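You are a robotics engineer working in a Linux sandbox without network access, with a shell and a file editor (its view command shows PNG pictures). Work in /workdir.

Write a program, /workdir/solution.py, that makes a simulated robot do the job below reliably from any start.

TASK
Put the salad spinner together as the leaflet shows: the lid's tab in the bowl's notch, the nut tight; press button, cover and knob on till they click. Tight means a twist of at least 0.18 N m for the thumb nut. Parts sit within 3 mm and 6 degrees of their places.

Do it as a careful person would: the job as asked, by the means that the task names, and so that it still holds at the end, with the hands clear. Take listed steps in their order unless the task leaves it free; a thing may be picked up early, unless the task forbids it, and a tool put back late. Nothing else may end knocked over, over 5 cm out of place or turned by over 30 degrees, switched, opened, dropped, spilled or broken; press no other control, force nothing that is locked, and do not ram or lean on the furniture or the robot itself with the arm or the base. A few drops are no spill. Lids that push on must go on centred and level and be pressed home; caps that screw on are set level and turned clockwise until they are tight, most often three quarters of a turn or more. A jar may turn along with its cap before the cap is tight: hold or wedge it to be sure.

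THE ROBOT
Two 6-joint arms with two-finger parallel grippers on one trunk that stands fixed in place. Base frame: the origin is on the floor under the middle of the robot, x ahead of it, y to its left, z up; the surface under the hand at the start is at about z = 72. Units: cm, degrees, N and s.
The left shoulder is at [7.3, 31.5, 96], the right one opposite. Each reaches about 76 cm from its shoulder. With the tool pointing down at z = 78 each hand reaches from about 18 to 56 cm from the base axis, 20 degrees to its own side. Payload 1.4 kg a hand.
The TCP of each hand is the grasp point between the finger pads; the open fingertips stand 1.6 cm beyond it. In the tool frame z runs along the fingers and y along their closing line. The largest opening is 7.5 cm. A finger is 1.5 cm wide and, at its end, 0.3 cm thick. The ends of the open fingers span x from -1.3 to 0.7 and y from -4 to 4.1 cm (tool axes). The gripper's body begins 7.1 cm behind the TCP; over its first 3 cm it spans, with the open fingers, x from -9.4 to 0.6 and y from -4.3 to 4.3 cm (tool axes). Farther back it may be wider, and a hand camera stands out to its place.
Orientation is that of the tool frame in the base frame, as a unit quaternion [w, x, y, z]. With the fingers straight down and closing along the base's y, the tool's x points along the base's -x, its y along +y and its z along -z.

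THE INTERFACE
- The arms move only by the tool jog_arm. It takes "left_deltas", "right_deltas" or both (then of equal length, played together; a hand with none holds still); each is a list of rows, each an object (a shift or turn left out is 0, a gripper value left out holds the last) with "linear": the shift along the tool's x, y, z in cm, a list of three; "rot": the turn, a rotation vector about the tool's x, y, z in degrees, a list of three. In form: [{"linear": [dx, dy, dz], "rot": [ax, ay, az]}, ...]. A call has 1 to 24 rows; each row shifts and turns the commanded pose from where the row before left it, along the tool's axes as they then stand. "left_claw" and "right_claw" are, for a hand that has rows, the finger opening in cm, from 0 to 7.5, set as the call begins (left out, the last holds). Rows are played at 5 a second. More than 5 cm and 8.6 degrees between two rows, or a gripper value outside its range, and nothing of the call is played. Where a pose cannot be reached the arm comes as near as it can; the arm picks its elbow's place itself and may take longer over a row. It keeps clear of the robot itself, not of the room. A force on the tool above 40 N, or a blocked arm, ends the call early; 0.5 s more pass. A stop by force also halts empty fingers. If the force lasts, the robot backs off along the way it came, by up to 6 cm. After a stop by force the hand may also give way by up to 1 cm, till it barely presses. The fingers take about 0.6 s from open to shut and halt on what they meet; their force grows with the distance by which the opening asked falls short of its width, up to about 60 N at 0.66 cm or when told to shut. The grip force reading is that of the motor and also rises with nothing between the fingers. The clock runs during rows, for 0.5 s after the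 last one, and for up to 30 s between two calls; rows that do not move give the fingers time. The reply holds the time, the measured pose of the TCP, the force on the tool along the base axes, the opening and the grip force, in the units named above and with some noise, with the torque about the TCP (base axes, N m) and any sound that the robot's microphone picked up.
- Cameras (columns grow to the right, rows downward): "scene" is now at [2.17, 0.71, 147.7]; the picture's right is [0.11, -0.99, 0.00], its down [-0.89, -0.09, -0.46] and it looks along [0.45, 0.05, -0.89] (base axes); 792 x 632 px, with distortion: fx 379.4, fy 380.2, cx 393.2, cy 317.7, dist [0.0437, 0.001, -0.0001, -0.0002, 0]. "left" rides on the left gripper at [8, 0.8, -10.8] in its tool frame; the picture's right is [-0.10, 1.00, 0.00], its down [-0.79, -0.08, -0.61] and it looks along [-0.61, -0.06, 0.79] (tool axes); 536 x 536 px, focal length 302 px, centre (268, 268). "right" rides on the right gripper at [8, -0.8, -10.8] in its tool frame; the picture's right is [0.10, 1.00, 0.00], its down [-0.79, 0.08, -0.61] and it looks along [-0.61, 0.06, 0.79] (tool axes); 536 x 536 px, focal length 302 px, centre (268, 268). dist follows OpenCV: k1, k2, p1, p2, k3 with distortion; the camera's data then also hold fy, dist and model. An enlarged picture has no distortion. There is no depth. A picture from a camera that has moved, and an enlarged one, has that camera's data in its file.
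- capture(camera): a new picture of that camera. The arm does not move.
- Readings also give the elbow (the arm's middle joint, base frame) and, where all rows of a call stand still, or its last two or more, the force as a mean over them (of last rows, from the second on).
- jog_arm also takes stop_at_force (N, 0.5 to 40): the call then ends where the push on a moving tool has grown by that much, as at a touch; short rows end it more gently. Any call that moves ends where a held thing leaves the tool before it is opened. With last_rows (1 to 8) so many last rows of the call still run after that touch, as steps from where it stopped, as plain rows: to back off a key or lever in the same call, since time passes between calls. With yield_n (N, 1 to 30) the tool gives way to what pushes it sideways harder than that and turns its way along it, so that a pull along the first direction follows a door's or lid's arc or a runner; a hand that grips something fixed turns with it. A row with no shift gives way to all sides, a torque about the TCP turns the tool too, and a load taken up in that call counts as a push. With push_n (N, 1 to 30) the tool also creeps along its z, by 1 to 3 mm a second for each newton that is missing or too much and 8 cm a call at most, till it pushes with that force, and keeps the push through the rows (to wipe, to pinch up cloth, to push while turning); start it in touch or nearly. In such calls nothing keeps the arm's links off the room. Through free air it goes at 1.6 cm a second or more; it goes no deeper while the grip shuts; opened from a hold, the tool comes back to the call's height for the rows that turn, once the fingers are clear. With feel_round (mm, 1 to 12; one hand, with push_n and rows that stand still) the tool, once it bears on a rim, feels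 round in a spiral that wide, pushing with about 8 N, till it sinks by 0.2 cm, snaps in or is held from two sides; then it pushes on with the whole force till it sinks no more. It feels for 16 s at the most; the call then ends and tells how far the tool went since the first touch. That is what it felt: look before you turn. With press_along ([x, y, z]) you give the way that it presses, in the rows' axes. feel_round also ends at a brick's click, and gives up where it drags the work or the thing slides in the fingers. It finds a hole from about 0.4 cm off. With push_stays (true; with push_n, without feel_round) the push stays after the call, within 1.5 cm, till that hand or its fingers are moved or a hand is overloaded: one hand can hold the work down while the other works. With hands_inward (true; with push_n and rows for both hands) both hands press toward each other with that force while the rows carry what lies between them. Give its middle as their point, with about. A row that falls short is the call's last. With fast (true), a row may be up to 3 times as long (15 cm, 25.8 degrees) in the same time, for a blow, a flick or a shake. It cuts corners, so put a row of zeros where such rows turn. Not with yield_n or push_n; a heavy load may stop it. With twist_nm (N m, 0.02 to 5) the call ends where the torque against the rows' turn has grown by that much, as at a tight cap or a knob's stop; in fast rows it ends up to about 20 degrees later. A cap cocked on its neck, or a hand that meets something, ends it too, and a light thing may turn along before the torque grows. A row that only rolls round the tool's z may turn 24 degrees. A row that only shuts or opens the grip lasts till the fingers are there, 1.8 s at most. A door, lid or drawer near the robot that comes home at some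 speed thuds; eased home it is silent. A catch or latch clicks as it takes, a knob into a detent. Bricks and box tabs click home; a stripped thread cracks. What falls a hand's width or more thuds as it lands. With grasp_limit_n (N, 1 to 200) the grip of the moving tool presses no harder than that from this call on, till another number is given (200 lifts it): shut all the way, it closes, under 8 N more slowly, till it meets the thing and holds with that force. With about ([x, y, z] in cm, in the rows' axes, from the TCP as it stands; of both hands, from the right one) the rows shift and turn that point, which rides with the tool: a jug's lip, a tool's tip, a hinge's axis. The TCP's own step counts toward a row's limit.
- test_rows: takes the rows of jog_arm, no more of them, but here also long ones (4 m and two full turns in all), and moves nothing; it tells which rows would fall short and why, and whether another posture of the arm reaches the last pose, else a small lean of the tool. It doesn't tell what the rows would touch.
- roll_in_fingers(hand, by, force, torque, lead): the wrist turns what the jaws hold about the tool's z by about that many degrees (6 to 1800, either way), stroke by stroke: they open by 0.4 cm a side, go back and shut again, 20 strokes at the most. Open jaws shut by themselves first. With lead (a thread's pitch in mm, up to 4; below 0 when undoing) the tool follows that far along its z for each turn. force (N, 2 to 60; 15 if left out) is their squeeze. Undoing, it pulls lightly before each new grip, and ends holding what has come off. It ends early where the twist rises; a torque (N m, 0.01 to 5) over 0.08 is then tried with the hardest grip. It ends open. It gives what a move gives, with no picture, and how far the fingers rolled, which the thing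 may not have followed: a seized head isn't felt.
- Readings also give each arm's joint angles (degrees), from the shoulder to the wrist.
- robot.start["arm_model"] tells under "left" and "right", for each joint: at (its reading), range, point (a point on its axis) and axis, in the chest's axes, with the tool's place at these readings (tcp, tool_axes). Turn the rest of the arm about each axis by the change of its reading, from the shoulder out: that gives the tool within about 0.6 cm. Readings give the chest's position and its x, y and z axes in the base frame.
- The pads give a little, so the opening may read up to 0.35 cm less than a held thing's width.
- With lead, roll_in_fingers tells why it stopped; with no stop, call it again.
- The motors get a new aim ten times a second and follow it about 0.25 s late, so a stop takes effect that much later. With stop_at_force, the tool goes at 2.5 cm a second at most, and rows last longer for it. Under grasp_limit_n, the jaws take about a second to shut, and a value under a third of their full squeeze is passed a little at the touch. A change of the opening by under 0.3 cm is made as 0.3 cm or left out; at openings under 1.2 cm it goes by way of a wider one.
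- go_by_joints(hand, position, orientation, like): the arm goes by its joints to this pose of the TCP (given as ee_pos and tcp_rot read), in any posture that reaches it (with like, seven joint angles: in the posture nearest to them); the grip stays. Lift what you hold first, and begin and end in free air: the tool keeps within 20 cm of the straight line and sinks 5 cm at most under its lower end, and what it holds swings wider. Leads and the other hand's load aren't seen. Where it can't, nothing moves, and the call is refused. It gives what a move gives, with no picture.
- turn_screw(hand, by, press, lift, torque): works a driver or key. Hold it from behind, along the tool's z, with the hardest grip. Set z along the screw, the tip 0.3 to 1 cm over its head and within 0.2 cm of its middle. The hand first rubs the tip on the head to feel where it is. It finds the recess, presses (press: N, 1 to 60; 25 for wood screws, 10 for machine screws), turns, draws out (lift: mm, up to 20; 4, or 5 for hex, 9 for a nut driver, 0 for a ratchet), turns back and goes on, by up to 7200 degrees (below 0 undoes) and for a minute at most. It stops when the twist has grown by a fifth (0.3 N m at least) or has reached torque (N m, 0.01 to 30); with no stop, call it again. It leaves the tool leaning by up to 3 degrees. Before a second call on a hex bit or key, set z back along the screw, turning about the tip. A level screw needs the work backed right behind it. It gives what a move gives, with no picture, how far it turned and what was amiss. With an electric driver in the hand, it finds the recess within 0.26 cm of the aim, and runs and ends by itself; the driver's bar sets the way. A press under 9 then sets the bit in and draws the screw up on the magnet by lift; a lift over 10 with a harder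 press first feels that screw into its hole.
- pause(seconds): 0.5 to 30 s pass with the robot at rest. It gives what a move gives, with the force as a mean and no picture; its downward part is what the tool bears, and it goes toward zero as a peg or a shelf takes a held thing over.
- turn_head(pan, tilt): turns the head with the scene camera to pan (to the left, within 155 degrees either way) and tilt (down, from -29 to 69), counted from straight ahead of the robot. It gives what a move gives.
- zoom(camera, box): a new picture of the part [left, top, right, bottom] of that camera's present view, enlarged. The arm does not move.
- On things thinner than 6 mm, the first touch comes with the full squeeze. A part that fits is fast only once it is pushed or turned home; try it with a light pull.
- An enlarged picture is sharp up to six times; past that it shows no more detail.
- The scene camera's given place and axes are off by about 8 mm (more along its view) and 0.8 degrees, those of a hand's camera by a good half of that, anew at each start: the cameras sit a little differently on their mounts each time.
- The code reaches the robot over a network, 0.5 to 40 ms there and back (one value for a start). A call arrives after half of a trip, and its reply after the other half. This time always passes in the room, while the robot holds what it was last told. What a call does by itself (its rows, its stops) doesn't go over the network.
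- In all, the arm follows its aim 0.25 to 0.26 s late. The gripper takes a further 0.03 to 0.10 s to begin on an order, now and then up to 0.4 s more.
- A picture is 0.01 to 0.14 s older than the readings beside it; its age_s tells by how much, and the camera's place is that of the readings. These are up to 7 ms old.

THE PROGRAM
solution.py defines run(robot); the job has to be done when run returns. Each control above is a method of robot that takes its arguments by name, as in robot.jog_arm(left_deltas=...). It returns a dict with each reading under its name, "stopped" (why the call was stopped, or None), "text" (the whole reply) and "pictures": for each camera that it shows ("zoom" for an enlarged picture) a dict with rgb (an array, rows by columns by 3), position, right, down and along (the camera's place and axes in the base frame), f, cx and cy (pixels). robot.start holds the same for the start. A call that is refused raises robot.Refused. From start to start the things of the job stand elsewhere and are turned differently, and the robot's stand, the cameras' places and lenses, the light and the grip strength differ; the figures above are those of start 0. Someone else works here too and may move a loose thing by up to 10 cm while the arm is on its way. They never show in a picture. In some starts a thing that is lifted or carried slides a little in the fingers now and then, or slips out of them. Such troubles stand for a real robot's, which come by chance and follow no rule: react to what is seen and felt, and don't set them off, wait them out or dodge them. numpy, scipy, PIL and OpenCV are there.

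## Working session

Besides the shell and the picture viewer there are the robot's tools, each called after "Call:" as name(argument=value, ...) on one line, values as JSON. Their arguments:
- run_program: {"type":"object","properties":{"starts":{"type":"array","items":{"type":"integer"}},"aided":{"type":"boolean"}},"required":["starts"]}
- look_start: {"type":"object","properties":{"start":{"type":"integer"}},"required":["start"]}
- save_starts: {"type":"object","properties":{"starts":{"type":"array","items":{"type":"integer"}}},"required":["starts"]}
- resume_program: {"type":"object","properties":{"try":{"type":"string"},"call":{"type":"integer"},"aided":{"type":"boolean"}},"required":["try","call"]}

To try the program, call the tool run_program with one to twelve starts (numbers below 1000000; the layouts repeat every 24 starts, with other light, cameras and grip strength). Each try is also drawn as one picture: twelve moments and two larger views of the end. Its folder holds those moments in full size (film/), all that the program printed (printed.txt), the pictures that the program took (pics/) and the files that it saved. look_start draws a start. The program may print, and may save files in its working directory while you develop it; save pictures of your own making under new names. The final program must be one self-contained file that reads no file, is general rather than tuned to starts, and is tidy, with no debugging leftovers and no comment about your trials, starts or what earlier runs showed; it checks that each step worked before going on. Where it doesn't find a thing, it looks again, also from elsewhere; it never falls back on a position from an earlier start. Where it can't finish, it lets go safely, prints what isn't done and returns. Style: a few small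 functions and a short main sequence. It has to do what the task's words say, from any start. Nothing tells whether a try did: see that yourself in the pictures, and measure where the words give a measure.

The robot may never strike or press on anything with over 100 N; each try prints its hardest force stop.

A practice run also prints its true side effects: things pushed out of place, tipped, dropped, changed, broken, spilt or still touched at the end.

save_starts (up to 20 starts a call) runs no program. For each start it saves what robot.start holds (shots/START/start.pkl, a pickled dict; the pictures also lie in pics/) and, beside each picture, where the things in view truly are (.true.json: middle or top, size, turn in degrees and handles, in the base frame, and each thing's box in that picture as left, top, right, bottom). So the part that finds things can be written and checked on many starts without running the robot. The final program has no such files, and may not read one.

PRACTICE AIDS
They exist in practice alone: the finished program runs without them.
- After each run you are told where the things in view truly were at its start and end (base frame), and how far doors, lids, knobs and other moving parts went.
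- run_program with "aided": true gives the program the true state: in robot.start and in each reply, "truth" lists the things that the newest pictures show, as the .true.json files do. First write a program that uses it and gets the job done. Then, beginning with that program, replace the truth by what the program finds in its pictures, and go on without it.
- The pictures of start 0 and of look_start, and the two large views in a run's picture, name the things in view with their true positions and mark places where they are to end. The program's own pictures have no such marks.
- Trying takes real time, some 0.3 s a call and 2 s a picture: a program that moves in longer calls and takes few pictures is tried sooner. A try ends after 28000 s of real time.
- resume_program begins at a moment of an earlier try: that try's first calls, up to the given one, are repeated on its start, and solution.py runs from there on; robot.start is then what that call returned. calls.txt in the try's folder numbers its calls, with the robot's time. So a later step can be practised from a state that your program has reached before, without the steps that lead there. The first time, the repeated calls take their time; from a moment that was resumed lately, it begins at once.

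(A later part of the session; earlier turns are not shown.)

```bash
cd /workdir && wc -l src/*.py && cat src/kin.py src/vis.py
```

```text
   297 src/arm.py
   123 src/debug.py
    13 src/exp1.py
    32 src/exp2.py
    12 src/exp3.py
    25 src/exp4.py
    16 src/exp5.py
    11 src/exp_a.py
    22 src/exp_base.py
    30 src/exp_ins.py
    11 src/exp_put.py
    12 src/exp_t.py
   575 src/job.py
   100 src/kin.py
    66 src/models.py
    26 src/params.py
    83 src/parts.py
   159 src/plan.py
   118 src/survey.py
   240 src/vis.py
  1971 total
import functools

import cv2
import numpy as np
from scipy.spatial.transform import Rotation

UP = np.array([0.0, 0.0, 1.0])
SIDE = {'left': 1.0, 'right': -1.0}
LOW = np.array([-140.0, -85.0, -72.0, -175.0, -85.0, -115.0])
HIGH = np.array([140.0, 115.0, 82.0, -5.0, 85.0, 115.0])
STEADY = np.array([-140.0, -85.0, -50.0, -175.0, -85.0, -115.0])
FLIP = np.diag([-1.0, 1.0, -1.0])


def unit(v):
    v = np.asarray(v, float)
    return v / np.maximum(np.linalg.norm(v, axis=-1, keepdims=True), 1e-12)


def rot(degrees):
    """Rotation matrix of a rotation vector in degrees."""
    return cv2.Rodrigues(np.radians(np.asarray(degrees, float)))[0]


def rotvec(R):
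    return np.degrees(Rotation.from_matrix(R[:3, :3]).as_rotvec())


def pose(p=(0, 0, 0), R=None):
    T = np.eye(4)
    T[:3, 3] = p
    if R is not None:
        T[:3, :3] = R
    return T


def turn(x=0.0, y=0.0, z=0.0):
    return pose(R=rot([x, y, z]))


def inv(T):
    return pose(-T[:3, :3].T @ T[:3, 3], T[:3, :3].T)


def apply(T, points):
    return np.asarray(points, float) @ T[:3, :3].T + T[:3, 3]


def wrap(angle, period=360.0):
    return (angle + period / 2) % period - period / 2


def forward(side, q):
    """Tool pose for the joint angles (yaw, shoulder, elbow, pitch, swing, roll)."""
    T = pose([6, 30 * SIDE[side], 96]) @ turn(z=q[0]) @ pose([2, 0, 0]) @ turn(y=q[1])
    T = T @ pose([0, 0, 26.4]) @ turn(y=q[2]) @ pose([24.5, 0, 6]) @ turn(y=q[3])
    return T @ pose([0, 0, -7.4]) @ turn(x=q[4]) @ turn(z=q[5]) @ pose([-4.4, 0, -16.63], FLIP)


def inverse(side, T):
    """Joint angles for a tool pose, or for many; beyond reach the elbow comes out past its limit."""
    R = T[..., :3, :3] @ FLIP
    x, y, z = np.moveaxis(T[..., :3, 3] + R @ [4.4, 0, 16.63] - [6, 30 * SIDE[side], 96], -1, 0)
    yaw = np.arctan2(y, x)
    c, s = np.cos(yaw)[..., None], np.sin(yaw)[..., None]
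    ahead, across = c * R[..., 0, :] + s * R[..., 1, :], c * R[..., 1, :] - s * R[..., 0, :]
    pitch = np.arctan2(ahead[..., 2], R[..., 2, 2])
    swing, roll = np.arcsin(np.clip(-across[..., 2], -1, 1)), np.arctan2(across[..., 0], across[..., 1])
    r, h = np.hypot(x, y) - 2 + 7.4 * np.sin(pitch), z + 7.4 * np.cos(pitch)
    fore = np.hypot(24.5, 6)
    bend = np.arccos(np.clip((r * r + h * h - 26.4 ** 2 - fore ** 2) / (2 * 26.4 * fore), -1, 1))
    shoulder = np.arctan2(r, h) - np.arctan2(fore * np.sin(bend), 26.4 + fore * np.cos(bend))
    elbow = bend - np.arctan2(24.5, 6)
    return np.degrees(np.stack([yaw, shoulder, elbow, pitch - shoulder - elbow, swing, roll], -1))


def hand_pose(p, heading, lean):
    """Tool pose whose fingers lean from straight down toward the heading."""
    return pose(p, rot([0, 0, heading]) @ rot([0, -lean, 0]) @ FLIP)


def rise(height):
    return pose([0, 0, height])


def twist(A, B, point=(0, 0, 0)):
    """Shift of a point, and turn, in base axes, that take pose A to pose B."""
    return np.r_[apply(B, point) - apply(A, point), rotvec(B[:3, :3] @ A[:3, :3].T)]


def tilt(T):
    return np.degrees(np.arccos(np.clip(T[2, 2], -1, 1)))


def yaw_of(T):
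    return np.degrees(np.arctan2(T[1, 0] - T[0, 1], T[0, 0] + T[1, 1]))


def first(item):
    return item[0]


# ---------------------------------------------------------------- shapes and edge fitting

class Shape:
    """Solids given as lofts (rings x points x 3, bottom up, anticlockwise), with their edges.

    A loft that ends on its first ring is a hoop; any other is capped."""

    def __init__(self, *lofts):
        self.lofts = lofts
        ends, normals, triangles = [], [], []
        for loft in lofts:
            hoop = np.allclose(loft[0], loft[-1])
            caps = loft[[-2, 1]] if hoop else loft[[0, -1]] * 0 + loft[[0, -1]].mean(1, keepdims=True)
            a = np.concatenate([caps[:1], loft, caps[1:]])
            b = np.roll(a, -1, axis=1)
            n = unit(np.cross(b[1:] - a[:-1], a[1:] - b[:-1]))
            ends += [np.stack([a[1:-1], b[1:-1]], 2), np.stack([a[1:-2], a[2:-1]], 2)]
            normals += [np.stack([n[:-1], n[1:]], 2), np.stack([np.roll(n, 1, axis=1), n], 2)[1:-1]]
            triangles += [np.stack([a[1:-1], b[1:-1], b[2:]], 2), np.stack([a[:-2], b[1:-1], a[1:-1]], 2)]
        self.ends = np.concatenate([e.reshape(-1, 2, 3) for e in ends])
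        self.normals = np.concatenate([n.reshape(-1, 2, 3) for n in normals])
        self.triangles = np.concatenate([t.reshape(-1, 3, 3) for t in triangles])
        self.sharp = (self.normals[:, 0] * self.normals[:, 1]).sum(1) < 0.82
        self.points = np.concatenate([loft.reshape(-1, 3) for loft in lofts])
        self.middle = (self.points.min(0) + self.points.max(0)) / 2
        self.radius = np.linalg.norm(self.points - self.middle, axis=1).max()


def loft(*rings, at=(0, 0)):
    """Rings are pairs of a flat outline and its height."""
    return np.array([np.c_[np.add(outline, at), np.full(len(outline), z)] for outline, z in rings])


def circle(radius, n=40):
    a = np.arange(n) * 2 * np.pi / n
    return np.reshape(radius, (-1, 1)) * np.c_[np.cos(a), np.sin(a)]


def lathe(*profile, at=(0, 0), n=40):
    return loft(*[(circle(r, n), z) for r, z in profile], at=at)


def hoop(inner, outer, bottom, top, at=(0, 0), n=72):
    return lathe((inner, bottom), (outer, bottom), (outer, top), (inner, top), (inner, bottom), at=at, n=n)


def prism(outline, bottom, top, at=(0, 0)):
    return loft((outline, bottom), (outline, top), at=at)


def oblong(length, width, corner=0.0):
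    signs = np.array([[1, 1], [-1, 1], [-1, -1], [1, -1]])
    centres = signs * [length / 2 - corner, width / 2 - corner]
    if not corner:
        return centres
    arcs = circle(corner, 24)
    return np.concatenate([c + np.roll(arcs, -6 * k, axis=0)[:7] for k, c in enumerate(centres)])


def cog(teeth, flank, phase=0.0):
    """Outline of a gear; the flank lists (radius, half width) from root to tip."""
    half = [(r, np.arcsin(w / r)) for r, w in flank]
    tooth = np.array([(r, -a) for r, a in half] + half[::-1])
    a = (np.arange(teeth)[:, None] * 2 * np.pi / teeth + tooth[:, 1] + np.radians(phase)).ravel()
    return np.tile(tooth[:, 0], teeth)[:, None] * np.c_[np.cos(a), np.sin(a)]


class View:
    """A picture without distortion, and the pose of its camera."""

    def __init__(self, picture, camera=None):
        self.rgb = np.ascontiguousarray(picture['rgb'])
        self.f, self.centre = picture['f'], np.array([picture['cx'], picture['cy']]) - 0.5
        self.size = np.array(self.rgb.shape[1::-1])
        self.camera = camera_pose(picture) if camera is None else camera
        self.eye = self.camera[:3, 3]
        self.smooth = cv2.GaussianBlur(self.rgb.astype(np.float32), (0, 0), 0.8)

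    def moved(self, T):
        self.camera = T @ self.camera
        self.eye = self.camera[:3, 3]
        return self

    def project(self, points):
        p = (points - self.eye) @ self.camera[:3, :3]
        depth = np.maximum(p[..., 2], 0.5)
        return p[..., :2] / depth[..., None] * self.f + self.centre, depth

    def ray(self, pixel):
        return unit(self.camera[:3, :3] @ np.r_[(pixel - self.centre) / self.f, 1])

    def at_height(self, pixel, z):
        ray = self.ray(pixel)
        return self.eye + ray * (z - self.eye[2]) / min(ray[2], -0.02)

    def sample(self, pixels):
        xy = pixels.astype(np.float32)
        return cv2.remap(self.smooth, xy[..., 0], xy[..., 1], cv2.INTER_LINEAR, borderMode=cv2.BORDER_REPLICATE)


def camera_pose(picture):
    axes = np.array([picture['right'], picture['down'], picture['along']], float).T
    return pose(picture['position'], Rotation.from_matrix(axes).as_matrix())


def cross2(a, b):
    return a[..., 0] * b[..., 1] - a[..., 1] * b[..., 0]


def hidden(view, points, triangles):
    """Which points lie behind any of the triangles."""
    uv, depth = view.project(points)
    corners, depths = view.project(triangles)
    area = cross2(corners[:, 1] - corners[:, 0], corners[:, 2] - corners[:, 0])
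    corners, depths, area = corners[area < -1e-6], depths[area < -1e-6], area[area < -1e-6]
    low, high = corners.min(1), corners.max(1)
    u, v = uv[:, :1], uv[:, 1:]
    i, j = np.nonzero((u >= low[:, 0]) & (u <= high[:, 0]) & (v >= low[:, 1]) & (v <= high[:, 1]))
    d = corners[j] - uv[i, None]
    share = cross2(d[:, [1, 2, 0]], d[:, [2, 0, 1]]) / area[j, None]
    covered = (share >= 0).all(1) & ((share / depths[j]).sum(1) * (depth[i] - 0.02) > 1)
    return np.bincount(i[covered], minlength=len(points)) > 0


def outline(view, shape, T, blockers=(), count=700):
    """Points of the shape's creases and contours that the view shows, and their directions."""
    eye = apply(inv(T), view.eye)
    facing = (shape.normals * (eye - shape.ends[:, :1])).sum(2) > 0
    edges = np.nonzero((facing[:, 0] != facing[:, 1]) | (shape.sharp & facing.any(1)))[0]
    uv = view.project(apply(T, shape.ends[edges]))[0]
    near = ((uv.max(1) > 0) & (uv.min(1) < view.size)).all(1)
    length = np.minimum(np.linalg.norm(uv[:, 1] - uv[:, 0], axis=1), 400) * near + 1e-9
    total = np.cumsum(length)
    steps = np.arange(0.5, count) * total[-1] / count
    k = np.searchsorted(total, steps)
    edges, share = edges[k], (total[k] - steps) / length[k]
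    along = shape.ends[edges, 1] - shape.ends[edges, 0]
    points = shape.ends[edges, 0] + along * share[:, None]
    lifted = apply(T, points + 0.012 * unit(shape.normals[edges].sum(1)))
    uv = view.project(lifted)[0]
    seen = ((uv > 3) & (uv < view.size - 4)).all(1)
    for body, place in [*blockers, (shape, T)]:
        seen[seen] = ~hidden(view, lifted[seen], apply(place, body.triangles))
    return points[seen], unit(along[seen])


def edge_offsets(view, points, along, reach):
    """For each point: the edge's normal in the picture, the way to the likeliest edge, its clarity."""
    uv = view.project(points)[0]
    tangent = unit(view.project(points + 0.01 * along)[0] - uv)
    normal = tangent[:, ::-1] * [1, -1]
    step = max(0.7, reach / 10)
    way = np.arange(-int(2.5 * reach / step) - 3, int(2.5 * reach / step) + 4) * step
    line = uv[:, None] + way[:, None] * normal[:, None]
    sides = [view.sample(line + k * (1.5 + step) * tangent[:, None]) for k in (-1, 0, 1)]
    colour = sum(sides) / 3
    rise = np.linalg.norm(colour[:, 2:] - colour[:, :-2], axis=2) / (2 * step) ** 0.6
    slant = np.linalg.norm(sides[2] - sides[0], axis=2)[:, 2:-2] / (2 * step) ** 0.6
    before, peak, after = rise[:, :-2], rise[:, 1:-1], rise[:, 2:]
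    contrast = np.maximum(peak - 0.4 * slant, 0) / (1.2 + 0.012 * colour[:, 2:-2].mean(2))
    clarity = contrast ** 2 / (contrast ** 2 + 1) * ((peak > before) & (peak >= after))
    way = way[2:-2] + 0.5 * step * (after - before) / np.maximum(2 * peak - before - after, 1e-6)
    best = np.argmax(clarity * np.exp(-0.5 * (way / reach) ** 2), axis=1)
    rows = np.arange(len(uv))
    return normal, np.where(clarity[rows, best] > 0, way[rows, best], 0), clarity[rows, best]


def pixel_slopes(view, points, normal, pivot):
    """How far the points move along their normals for a shift, and a turn about the pivot."""
    p = (points - view.eye) @ view.camera[:3, :3]
    g = np.c_[normal, -(normal * p[:, :2]).sum(1) / p[:, 2]] * (view.f / p[:, 2:]) @ view.camera[:3, :3].T
    return np.c_[g, np.cross(points - pivot, g) * np.radians(1)]


def nudged(T, step, pivot):
    return pose(pivot + step[:3], rot(step[3:])) @ pose(-pivot) @ T


def fit(view, shape, T, blockers=(), reach=(12, 6, 3, 1.5), doubt=(1.0, 10.0), count=700):
    """Draw the pose onto the picture's edges. Gives the share of edges that match, and the pose.

    The doubt (cm and degrees, or one for each base axis) tells how far the first pose may be off."""
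    stiffness = np.repeat(1 / np.square(doubt), 6 // len(doubt))
    gone, score = np.zeros(6), 0.0
    for span in reach:
        local, along = outline(view, shape, T, blockers, count)
        if len(local) < 12:
            return 0.0, T
        for _ in range(3):
            points, pivot = apply(T, local), apply(T, shape.middle)
            normal, way, clarity = edge_offsets(view, points, along @ T[:3, :3].T, span)
            slopes, step = pixel_slopes(view, points, normal, pivot), np.zeros(6)
            for scale in (span, 0.6 * span, 0.35 * span):
                weight = clarity / (1 + ((way - slopes @ step) / scale) ** 2) ** 2 / (2 * span) ** 2
                step = np.linalg.solve(slopes.T @ (slopes * weight[:, None]) + np.diag(stiffness),
                                       slopes.T @ (weight * way) - stiffness * gone)
            T, gone = nudged(T, step, pivot), gone + step
        score = np.mean(clarity * np.exp(-0.5 * ((way - slopes @ step) / (0.6 * span)) ** 2))
    return float(score), T


def edge_maps(view, shrink, liking=None):
    """Clarity of edges in a shrunken picture, one spread map for each of eight directions."""
    small = cv2.resize(view.smooth, None, fx=1 / shrink, fy=1 / shrink, interpolation=cv2.INTER_AREA)
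    gx, gy = cv2.Sobel(small, -1, 1, 0) / 4, cv2.Sobel(small, -1, 0, 1) / 4
    xx, yy, xy = (gx * gx).sum(2), (gy * gy).sum(2), (gx * gy).sum(2)
    clarity = (xx + yy) / (xx + yy + (3 + 0.08 * small.mean(2)) ** 2)
    if liking is not None:
        clarity *= cv2.dilate(cv2.resize(liking.astype(np.float32), small.shape[1::-1]), np.ones((3, 3)))
    angle = np.arctan2(2 * xy, xx - yy)
    maps = [clarity * np.maximum(np.cos(angle - k * np.pi / 4), 0) ** 2 for k in range(8)]
    return np.array([cv2.GaussianBlur(cv2.dilate(m.astype(np.float32), np.ones((3, 3))), (0, 0), 1.0) for m in maps])


def search(view, shape, guesses, slack, liking=None, blockers=(), keep=5, doubt=(1.5, 15.0)):
    """Slide each guess up to slack (cm) across the picture, and fit the best. Gives (score, pose), best first."""
    depth = view.project(apply(guesses[0], shape.middle))[1]
    shrink = max(1.5, shape.radius * view.f / depth / 30)
    span = int(slack * view.f / depth / shrink) + 1
    maps = np.pad(edge_maps(view, shrink, liking), ((0, 0), (span, span + 2), (span, span + 2)))
    windows = np.lib.stride_tricks.sliding_window_view(maps, (2 * span + 1, 2 * span + 1), axis=(1, 2))
    found = []
    for T in guesses:
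        local, along = outline(view, shape, T, blockers, 160)
        if len(local) < 10:
            continue
        points = apply(T, local)
        uv = view.project(points)[0]
        way = view.project(points + 0.01 * along @ T[:3, :3].T)[0] - uv
        direction = np.round(np.arctan2(way[:, 0], -way[:, 1]) * 8 / np.pi).astype(int) % 8
        u, v = (uv / shrink).astype(int).T
        scores = windows[direction, v, u].mean(0)
        down, right = np.array(np.unravel_index(scores.argmax(), scores.shape)) - span
        found.append((scores.max(), pose(view.camera[:3, :2] @ [right, down] * shrink * depth / view.f) @ T))
    found.sort(key=first, reverse=True)
    reach = np.geomspace(2.5 * shrink, 1.8, 4)
    fits = [fit(view, shape, T, blockers, reach, doubt, 350) for _, T in found[:keep]]
    return sorted(fits, key=first, reverse=True)
```

```bash
cd /workdir && cat src/models.py src/parts.py
```

```text
# ---------------------------------------------------------------- the parts, in cm

TIP = np.array([0.2, 0, 1.44])
FINGER = np.array([[[-8.5, 0.18, -7.0], [0.82, 0.18, -7.0], [0.82, 3.0, -7.0], [-8.5, 2.6, -7.0]],
                   [[-4.5, 0.18, -3.0], [0.82, 0.18, -3.5], [0.82, 1.43, -3.5], [-4.5, 1.06, -3.0]],
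                   [[-1.59, 0.0, 0.3], [0.79, 0.0, -1.45], [0.79, 0.61, -1.45], [-1.59, 0.35, 0.3]],
                   [[-0.48, 0.0, 1.43], [0.57, 0.0, 1.44], [0.57, 0.27, 1.44], [-0.48, 0.27, 1.43]]])


def fingertips(opening):
    """The ends of both fingers in the tool frame, as the hand camera sees them."""
    one = FINGER[1:] + [0, opening / 2, 0]
    shape = Shape(one, one[:, ::-1] * [1, -1, 1])
    root = (shape.ends[:, :, 2] < -2.9).all(1)
    shape.normals[root], shape.sharp[root] = 0, False
    return shape


def hand_shape(opening, margin):
    """Fingers, body and camera of a hand, for what they hide."""
    one = FINGER + [0, opening / 2, 0] + margin * np.array([[-1, -1, 1], [1, -1, 1], [1, 1, 1], [-1, 1, 1]])
    return Shape(one, one[:, ::-1] * [1, -1, 1], prism(oblong(10, 9), -26, -7.1, at=(-4.4, 0)))


def crank_outline():
    arc = circle(0.7, 24)
    half = np.concatenate([[5.9, 0.27] + arc[:7], [[1.4, 1.4]], [-0.7, 0.7] + arc[6:13]])
    return np.concatenate([half, half[::-1] * [1, -1]])


def plug(outline, z, at=(0, 0), depth=0.2):
    """The mouth of a hole at this height."""
    return prism(outline, *sorted((z - depth, z)), at=at)


AXLE, BOSS, PIN = (3.456, 0), (-6.0, 0), (5.5, 0)
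SHAFT = [lathe((0.77, 0), (0.77, 2.45), (0.62, 2.6)), prism(oblong(0.79, 0.79), 2.6, 4.0)]
SHAPES = {
    'bowl': Shape(lathe((8.03, 0), (8.03, 0.37), (9.49, 9.93), (7.6, 1.8), (7.1, 0.9), (6.2, 0.45), (0.01, 0.4), n=72),
                  lathe((1.4, 0.55), (1.4, 1.05)), lathe((0.5, 1.05), (0.5, 2.35), (0.1, 2.75), n=24),
                  np.array([[[-1.27, y, 8.97], [0, y, 7.34], [1.27, y, 8.97]] for y in (-9.43, -9.46)])),
    'basket': Shape(lathe((7.06, 0), (8.25, 6.52), (8.45, 6.52), (8.45, 7.39), (7.99, 7.39), (7.99, 6.52), (6.7, 1.8),
                          (6.3, 0.9), (5.5, 0.3), (0.01, 0.1), n=72), lathe((1.3, 0.3), (1.3, 1.08)), plug(circle(0.56), 1.08)),
    'drive plate': Shape(lathe((8.45, -0.3), (8.45, 0), n=72), *SHAFT,
                         *[apply(turn(z=45 * k), prism(oblong(6.58, 0.16), 0, 0.13, at=(4.49, 0))) for k in range(8)]),
    'lid': Shape(lathe((9.7, -0.4), (9.7, 0), n=72), plug(circle(1.22), 0), lathe((0.9, 0), (0.9, 0.85), at=AXLE),
                 lathe((0.38, 0.85), (0.38, 5.38), (0.29, 5.48), at=AXLE, n=24),
                 lathe((1.5, 0), (1.5, 1.4), at=BOSS), plug(circle(1.2), 1.4, BOSS),
                 *[prism(oblong(2.36, 0.2), 0, 0.32, at=(x, y)) for x in (-0.4, 4.23) for y in (-3.11, 3.11)],
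                 prism(oblong(2.0, 1.15), -0.8, 0, at=(0, -9.5))),
    'bush': Shape(lathe((1.15, 0), (1.15, 0.6)), lathe((1.6, 0.6), (1.6, 1.4)), plug(circle(0.853), 1.4),
                  plug(circle(0.853), 0, depth=-0.2)),
    'small gear': Shape(prism(cog(12, [(0.88, 0.155), (1.12, 0.125), (1.323, 0.054)]), 0, 0.9), lathe((0.88, 0.9), (0.88, 1.7)),
                        plug(oblong(0.886, 0.886), 1.7), plug(oblong(0.886, 0.886), 0, depth=-0.2)),
    'large gear': Shape(prism(cog(24, [(1.997, 0.154), (2.25, 0.124), (2.443, 0.053)], 7.5), 0, 0.9), lathe((1.02, 0.9), (1.02, 2.6)),
                        prism(oblong(1.4, 1.4), 2.6, 3.5), plug(circle(0.443, 24), 3.5), plug(circle(0.443, 24), 0, depth=-0.2)),
    'button': Shape(lathe((0.85, 0), (1.0, 0.15), (1.0, 1.42)), lathe((1.4, 1.42), (1.4, 2.31), (0.7, 2.48), (0.01, 2.5))),
    'cover': Shape(loft((oblong(8.7, 5.8, 1.13), 0), (oblong(8.7, 5.8, 1.13), 2.9), (oblong(8.1, 5.2, 0.83), 3.2)),
                   plug(circle(1.12), 3.2, (1.41, 0)), plug(oblong(8.2, 5.3, 0.88), 0, depth=-0.2)),
    'crank': Shape(prism(crank_outline(), 0, 0.9), plug(oblong(1.5, 1.5), 0.9), plug(oblong(1.5, 1.5), 0, depth=-0.2),
                   lathe((0.4, 0.9), (0.4, 2.48), (0.28, 2.6), at=PIN, n=24)),
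    'nut': Shape(lathe((1.31, 0), (1.31, 1.2), (1.11, 1.5)), plug(circle(0.45, 24), 0, depth=-0.2)),
    'knob': Shape(lathe((1.09, 0), (1.09, 1.8), (1.245, 2.6), (1.095, 3.1), (0.57, 3.3)), plug(circle(0.55, 24), 0, depth=-0.2)),
}


TABLE, BOARD, THREAD = 72.0, 72.8, 0.75
# Windows of hue, saturation and brightness (as a multiple of the picture's median).
COLOURS = {'white': ((-99, 199), (-1, 55), (1.12, 9)), 'black': ((-99, 199), (-1, 100), (0, 0.58)),
           'green': ((35, 68), (100, 999), (0.3, 9)), 'yellow': ((17.5, 30), (165, 999), (0.4, 9)),
           'orange': ((7, 16.5), (172, 999), (0.5, 9)), 'red': ((-8, 6), (140, 999), (0.4, 9))}
SPOKES = {'drive plate': 8, 'small gear': 12, 'large gear': 24}
# Turns after which a part looks nearly, but not quite, the same.
TWINS = {'drive plate': (0, 45), 'lid': (0, -8, 8), 'small gear': (0, 30, 60), 'large gear': range(0, 90, 15), 'cover': (0, 180)}
ROUND = range(0, 360, 15)


class Part:
    """What is known of a part.

    blob: core radius, outer radius and height of its patch of colour; period: the turn that leaves it unchanged (0 if round);
    leaning, lying: the tilts at which it may be found on an edge or on its side;
    holds: (point where the fingertips may cross it, headings of the hand, width), best first;
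    mate, seat: the part that carries it, and its origin in that part's frame;
    gates: heights over the seat where it must be centred, and how well;
    drop: how far over the seat it may be let go."""

    def __init__(self, name, colour=None, blob=None, period=0, leaning=(), lying=(), holds=(), mate=None, seat=None, gates=(), drop=0.1, play=0):
        self.name, self.shape, self.colour, self.blob = name, SHAPES[name], colour, blob
        self.period, self.leaning, self.lying = period, leaning, lying
        self.mate, self.seat, self.gates, self.drop, self.play = mate, seat, gates, drop, play
        self.big = self.shape.radius > 6
        self.pose, self.placed, self.fast, self.tight = None, False, False, False
        grips = [(pose(point) @ hand_pose((0, 0, 0), heading, lean) @ pose(UP * np.interp(abs(lean), (45, 65, 115, 135), (0, 0.55, 0.55, 0.1)) - TIP),
                  width, 0.6 * rank) for rank, (points, headings, width) in enumerate(holds)
                 for point, heading in zip(np.broadcast_to(points, (len(headings), 3)), headings) for lean in range(-180, 180, 5)]
        if name == 'knob':
            grips += [(pose(self.shape.middle) @ turn(z=spin) @ turn(x=side) @ hand_pose((0, 0, 1), 0, 0), 3.3, 0.6)
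                      for spin in range(0, 360, 10) for side in (90, -90)]
        self.grips = [np.array(column) for column in zip(*grips)]

    def attitudes(self):
        """The ways it may be turned as it lies about."""
        spins = np.arange(3) * 120 / SPOKES[self.name] if self.name in SPOKES else np.arange(0, self.period or 1, 15)
        flat = [turn(y=angle) @ turn(z=spin) for angle in ([0] if self.big else [0, 180]) for spin in spins]
        leaning = [turn(z=a) @ turn(y=angle) @ turn(z=spin - a) for angle in self.leaning
                   for a in range(0, 360, 60 if angle < 25 else 30) for spin in spins]
        lying = [turn(z=a) @ turn(y=angle) @ turn(z=spin) for angle in self.lying
                 for a in range(0, 360, 30) for spin in (spins if self.period < 360 else (0, 90, 180, 270))]
        return flat + leaning + lying

    def odds(self, T):
        """Parts mostly stand upright."""
        return 1.0 if tilt(T) < 4 or self.name == 'knob' else 0.85 if self.name == 'crank' and tilt(T) > 40 else 0.96


def make_parts():
    """The parts in the leaflet's order."""
    rim = [[apply(turn(z=a), (0, y, z)) for a in ROUND for y in (8.22, -8.22)] for z in (6.45, 6.7)]
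    parts = [
        Part('bowl'),
        Part('basket', 'green', (7.0, 15.0, 4.0), holds=[(points, np.repeat(ROUND, 2), 0.46) for points in rim],
             mate='bowl', seat=(0, 0, 0.9), gates=[(9.0, 0.5), (1.9, 0.15)], drop=1.3),
        Part('drive plate', 'white', (7.0, 13.0, 1.7), 90,
             holds=[((0, 0, 1.0), ROUND, 1.54), ((0, 0, 1.7), ROUND, 1.54), ((0, 0, 2.9), ROUND, 0.8)],
             mate='bowl', seat=(0, 0, 8.72), gates=[(2.3, 0.25), (0.8, 0.12)], drop=0.2),
        Part('lid', 'white', (8.0, 14.0, 1.8), 360,
             holds=[((*AXLE, 2.0), ROUND, 0.76), ((*AXLE, 3.2), ROUND, 0.76), ((*BOSS, 0.5), ROUND, 3.0)],
             mate='bowl', seat=(0, 0, 10.29), gates=[(3.0, 0.25), (0.8, 0.12)], drop=0.2),
        Part('bush', 'black', (1.7, 3.5, 1.2), 0, (20, 40), (90,), [((0, 0, 0.7), ROUND, 3.2), ((0, 0, 0.95), ROUND, 3.2)],
             mate='lid', seat=(0, 0, -0.6), gates=[(3.05, 0.12), (1.65, 0.1)], drop=0.3),
        Part('small gear', 'yellow', (1.3, 3.0, 1.2), 90, (20, 38), (90, 70, 112),
             [((0, 0, 0.42), ROUND, 2.6), ((0, 0, 0.6), ROUND, 2.6), ((0, 0, 1.15), ROUND, 1.76)],
             mate='drive plate', seat=(0, 0, 2.45), gates=[(1.55, 0.04)], drop=0.3, play=10),
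        Part('large gear', 'orange', (2.5, 5.0, 1.5), 90, (17,), (120,), [((0, 0, 1.4), ROUND, 2.04), ((0, 0, 1.9), ROUND, 2.04)],
             mate='lid', seat=(*AXLE, 0.85), gates=[(4.63, 0.06), (1.1, 0.1)], drop=0.2, play=3),
        Part('button', 'red', (1.6, 3.5, 1.6), 0, (30, 100), (73,), [((0, 0, 1.85), ROUND, 2.8)],
             mate='lid', seat=(*BOSS, 0.02), gates=[(1.38, 0.1)], drop=0.3),
        Part('cover', 'green', (4.0, 8.0, 2.5), 360, (9,), (90,), [((0, 0, 1.5), (0, 180), 5.8), ((0, 0, 2.1), (0, 180), 5.8)],
             mate='lid', seat=(AXLE[0] - 1.41, 0, 0), gates=[(5.5, 0.4), (2.6, 0.2), (1.75, 0.1), (0.6, 0.06)], drop=0.12),
        Part('crank', 'white', (2.2, 6.0, 1.2), 360, (18,), (90, 163), [((*PIN, 1.2), ROUND, 0.8), ((*PIN, 1.5), ROUND, 0.8), ((0.6, 0, 0.45), (0, 180), 2.8)],
             mate='large gear', seat=(0, 0, 2.6), gates=[(2.05, 0.15), (0.9, 0.04)], drop=0.05, play=6),
        Part('nut', 'black', (1.5, 3.5, 1.2), 0, (18, 35), (90,), [((0, 0, 0.45), ROUND, 2.6), ((0, 0, 0.7), ROUND, 2.6)],
             mate='lid', seat=(*AXLE, 4.37 + THREAD), gates=[(0.4, 0.06)], drop=0.05),
        Part('knob', 'green', (1.6, 3.8, 1.7), 0, (60, 110), (86,), [((0, 0, 1.2), ROUND, 2.4), ((0, 0, 1.8), ROUND, 2.4)],
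             mate='crank', seat=(*PIN, 0.9), gates=[(1.7, 0.08)], drop=0.6)]
    return {part.name: part for part in parts}
```

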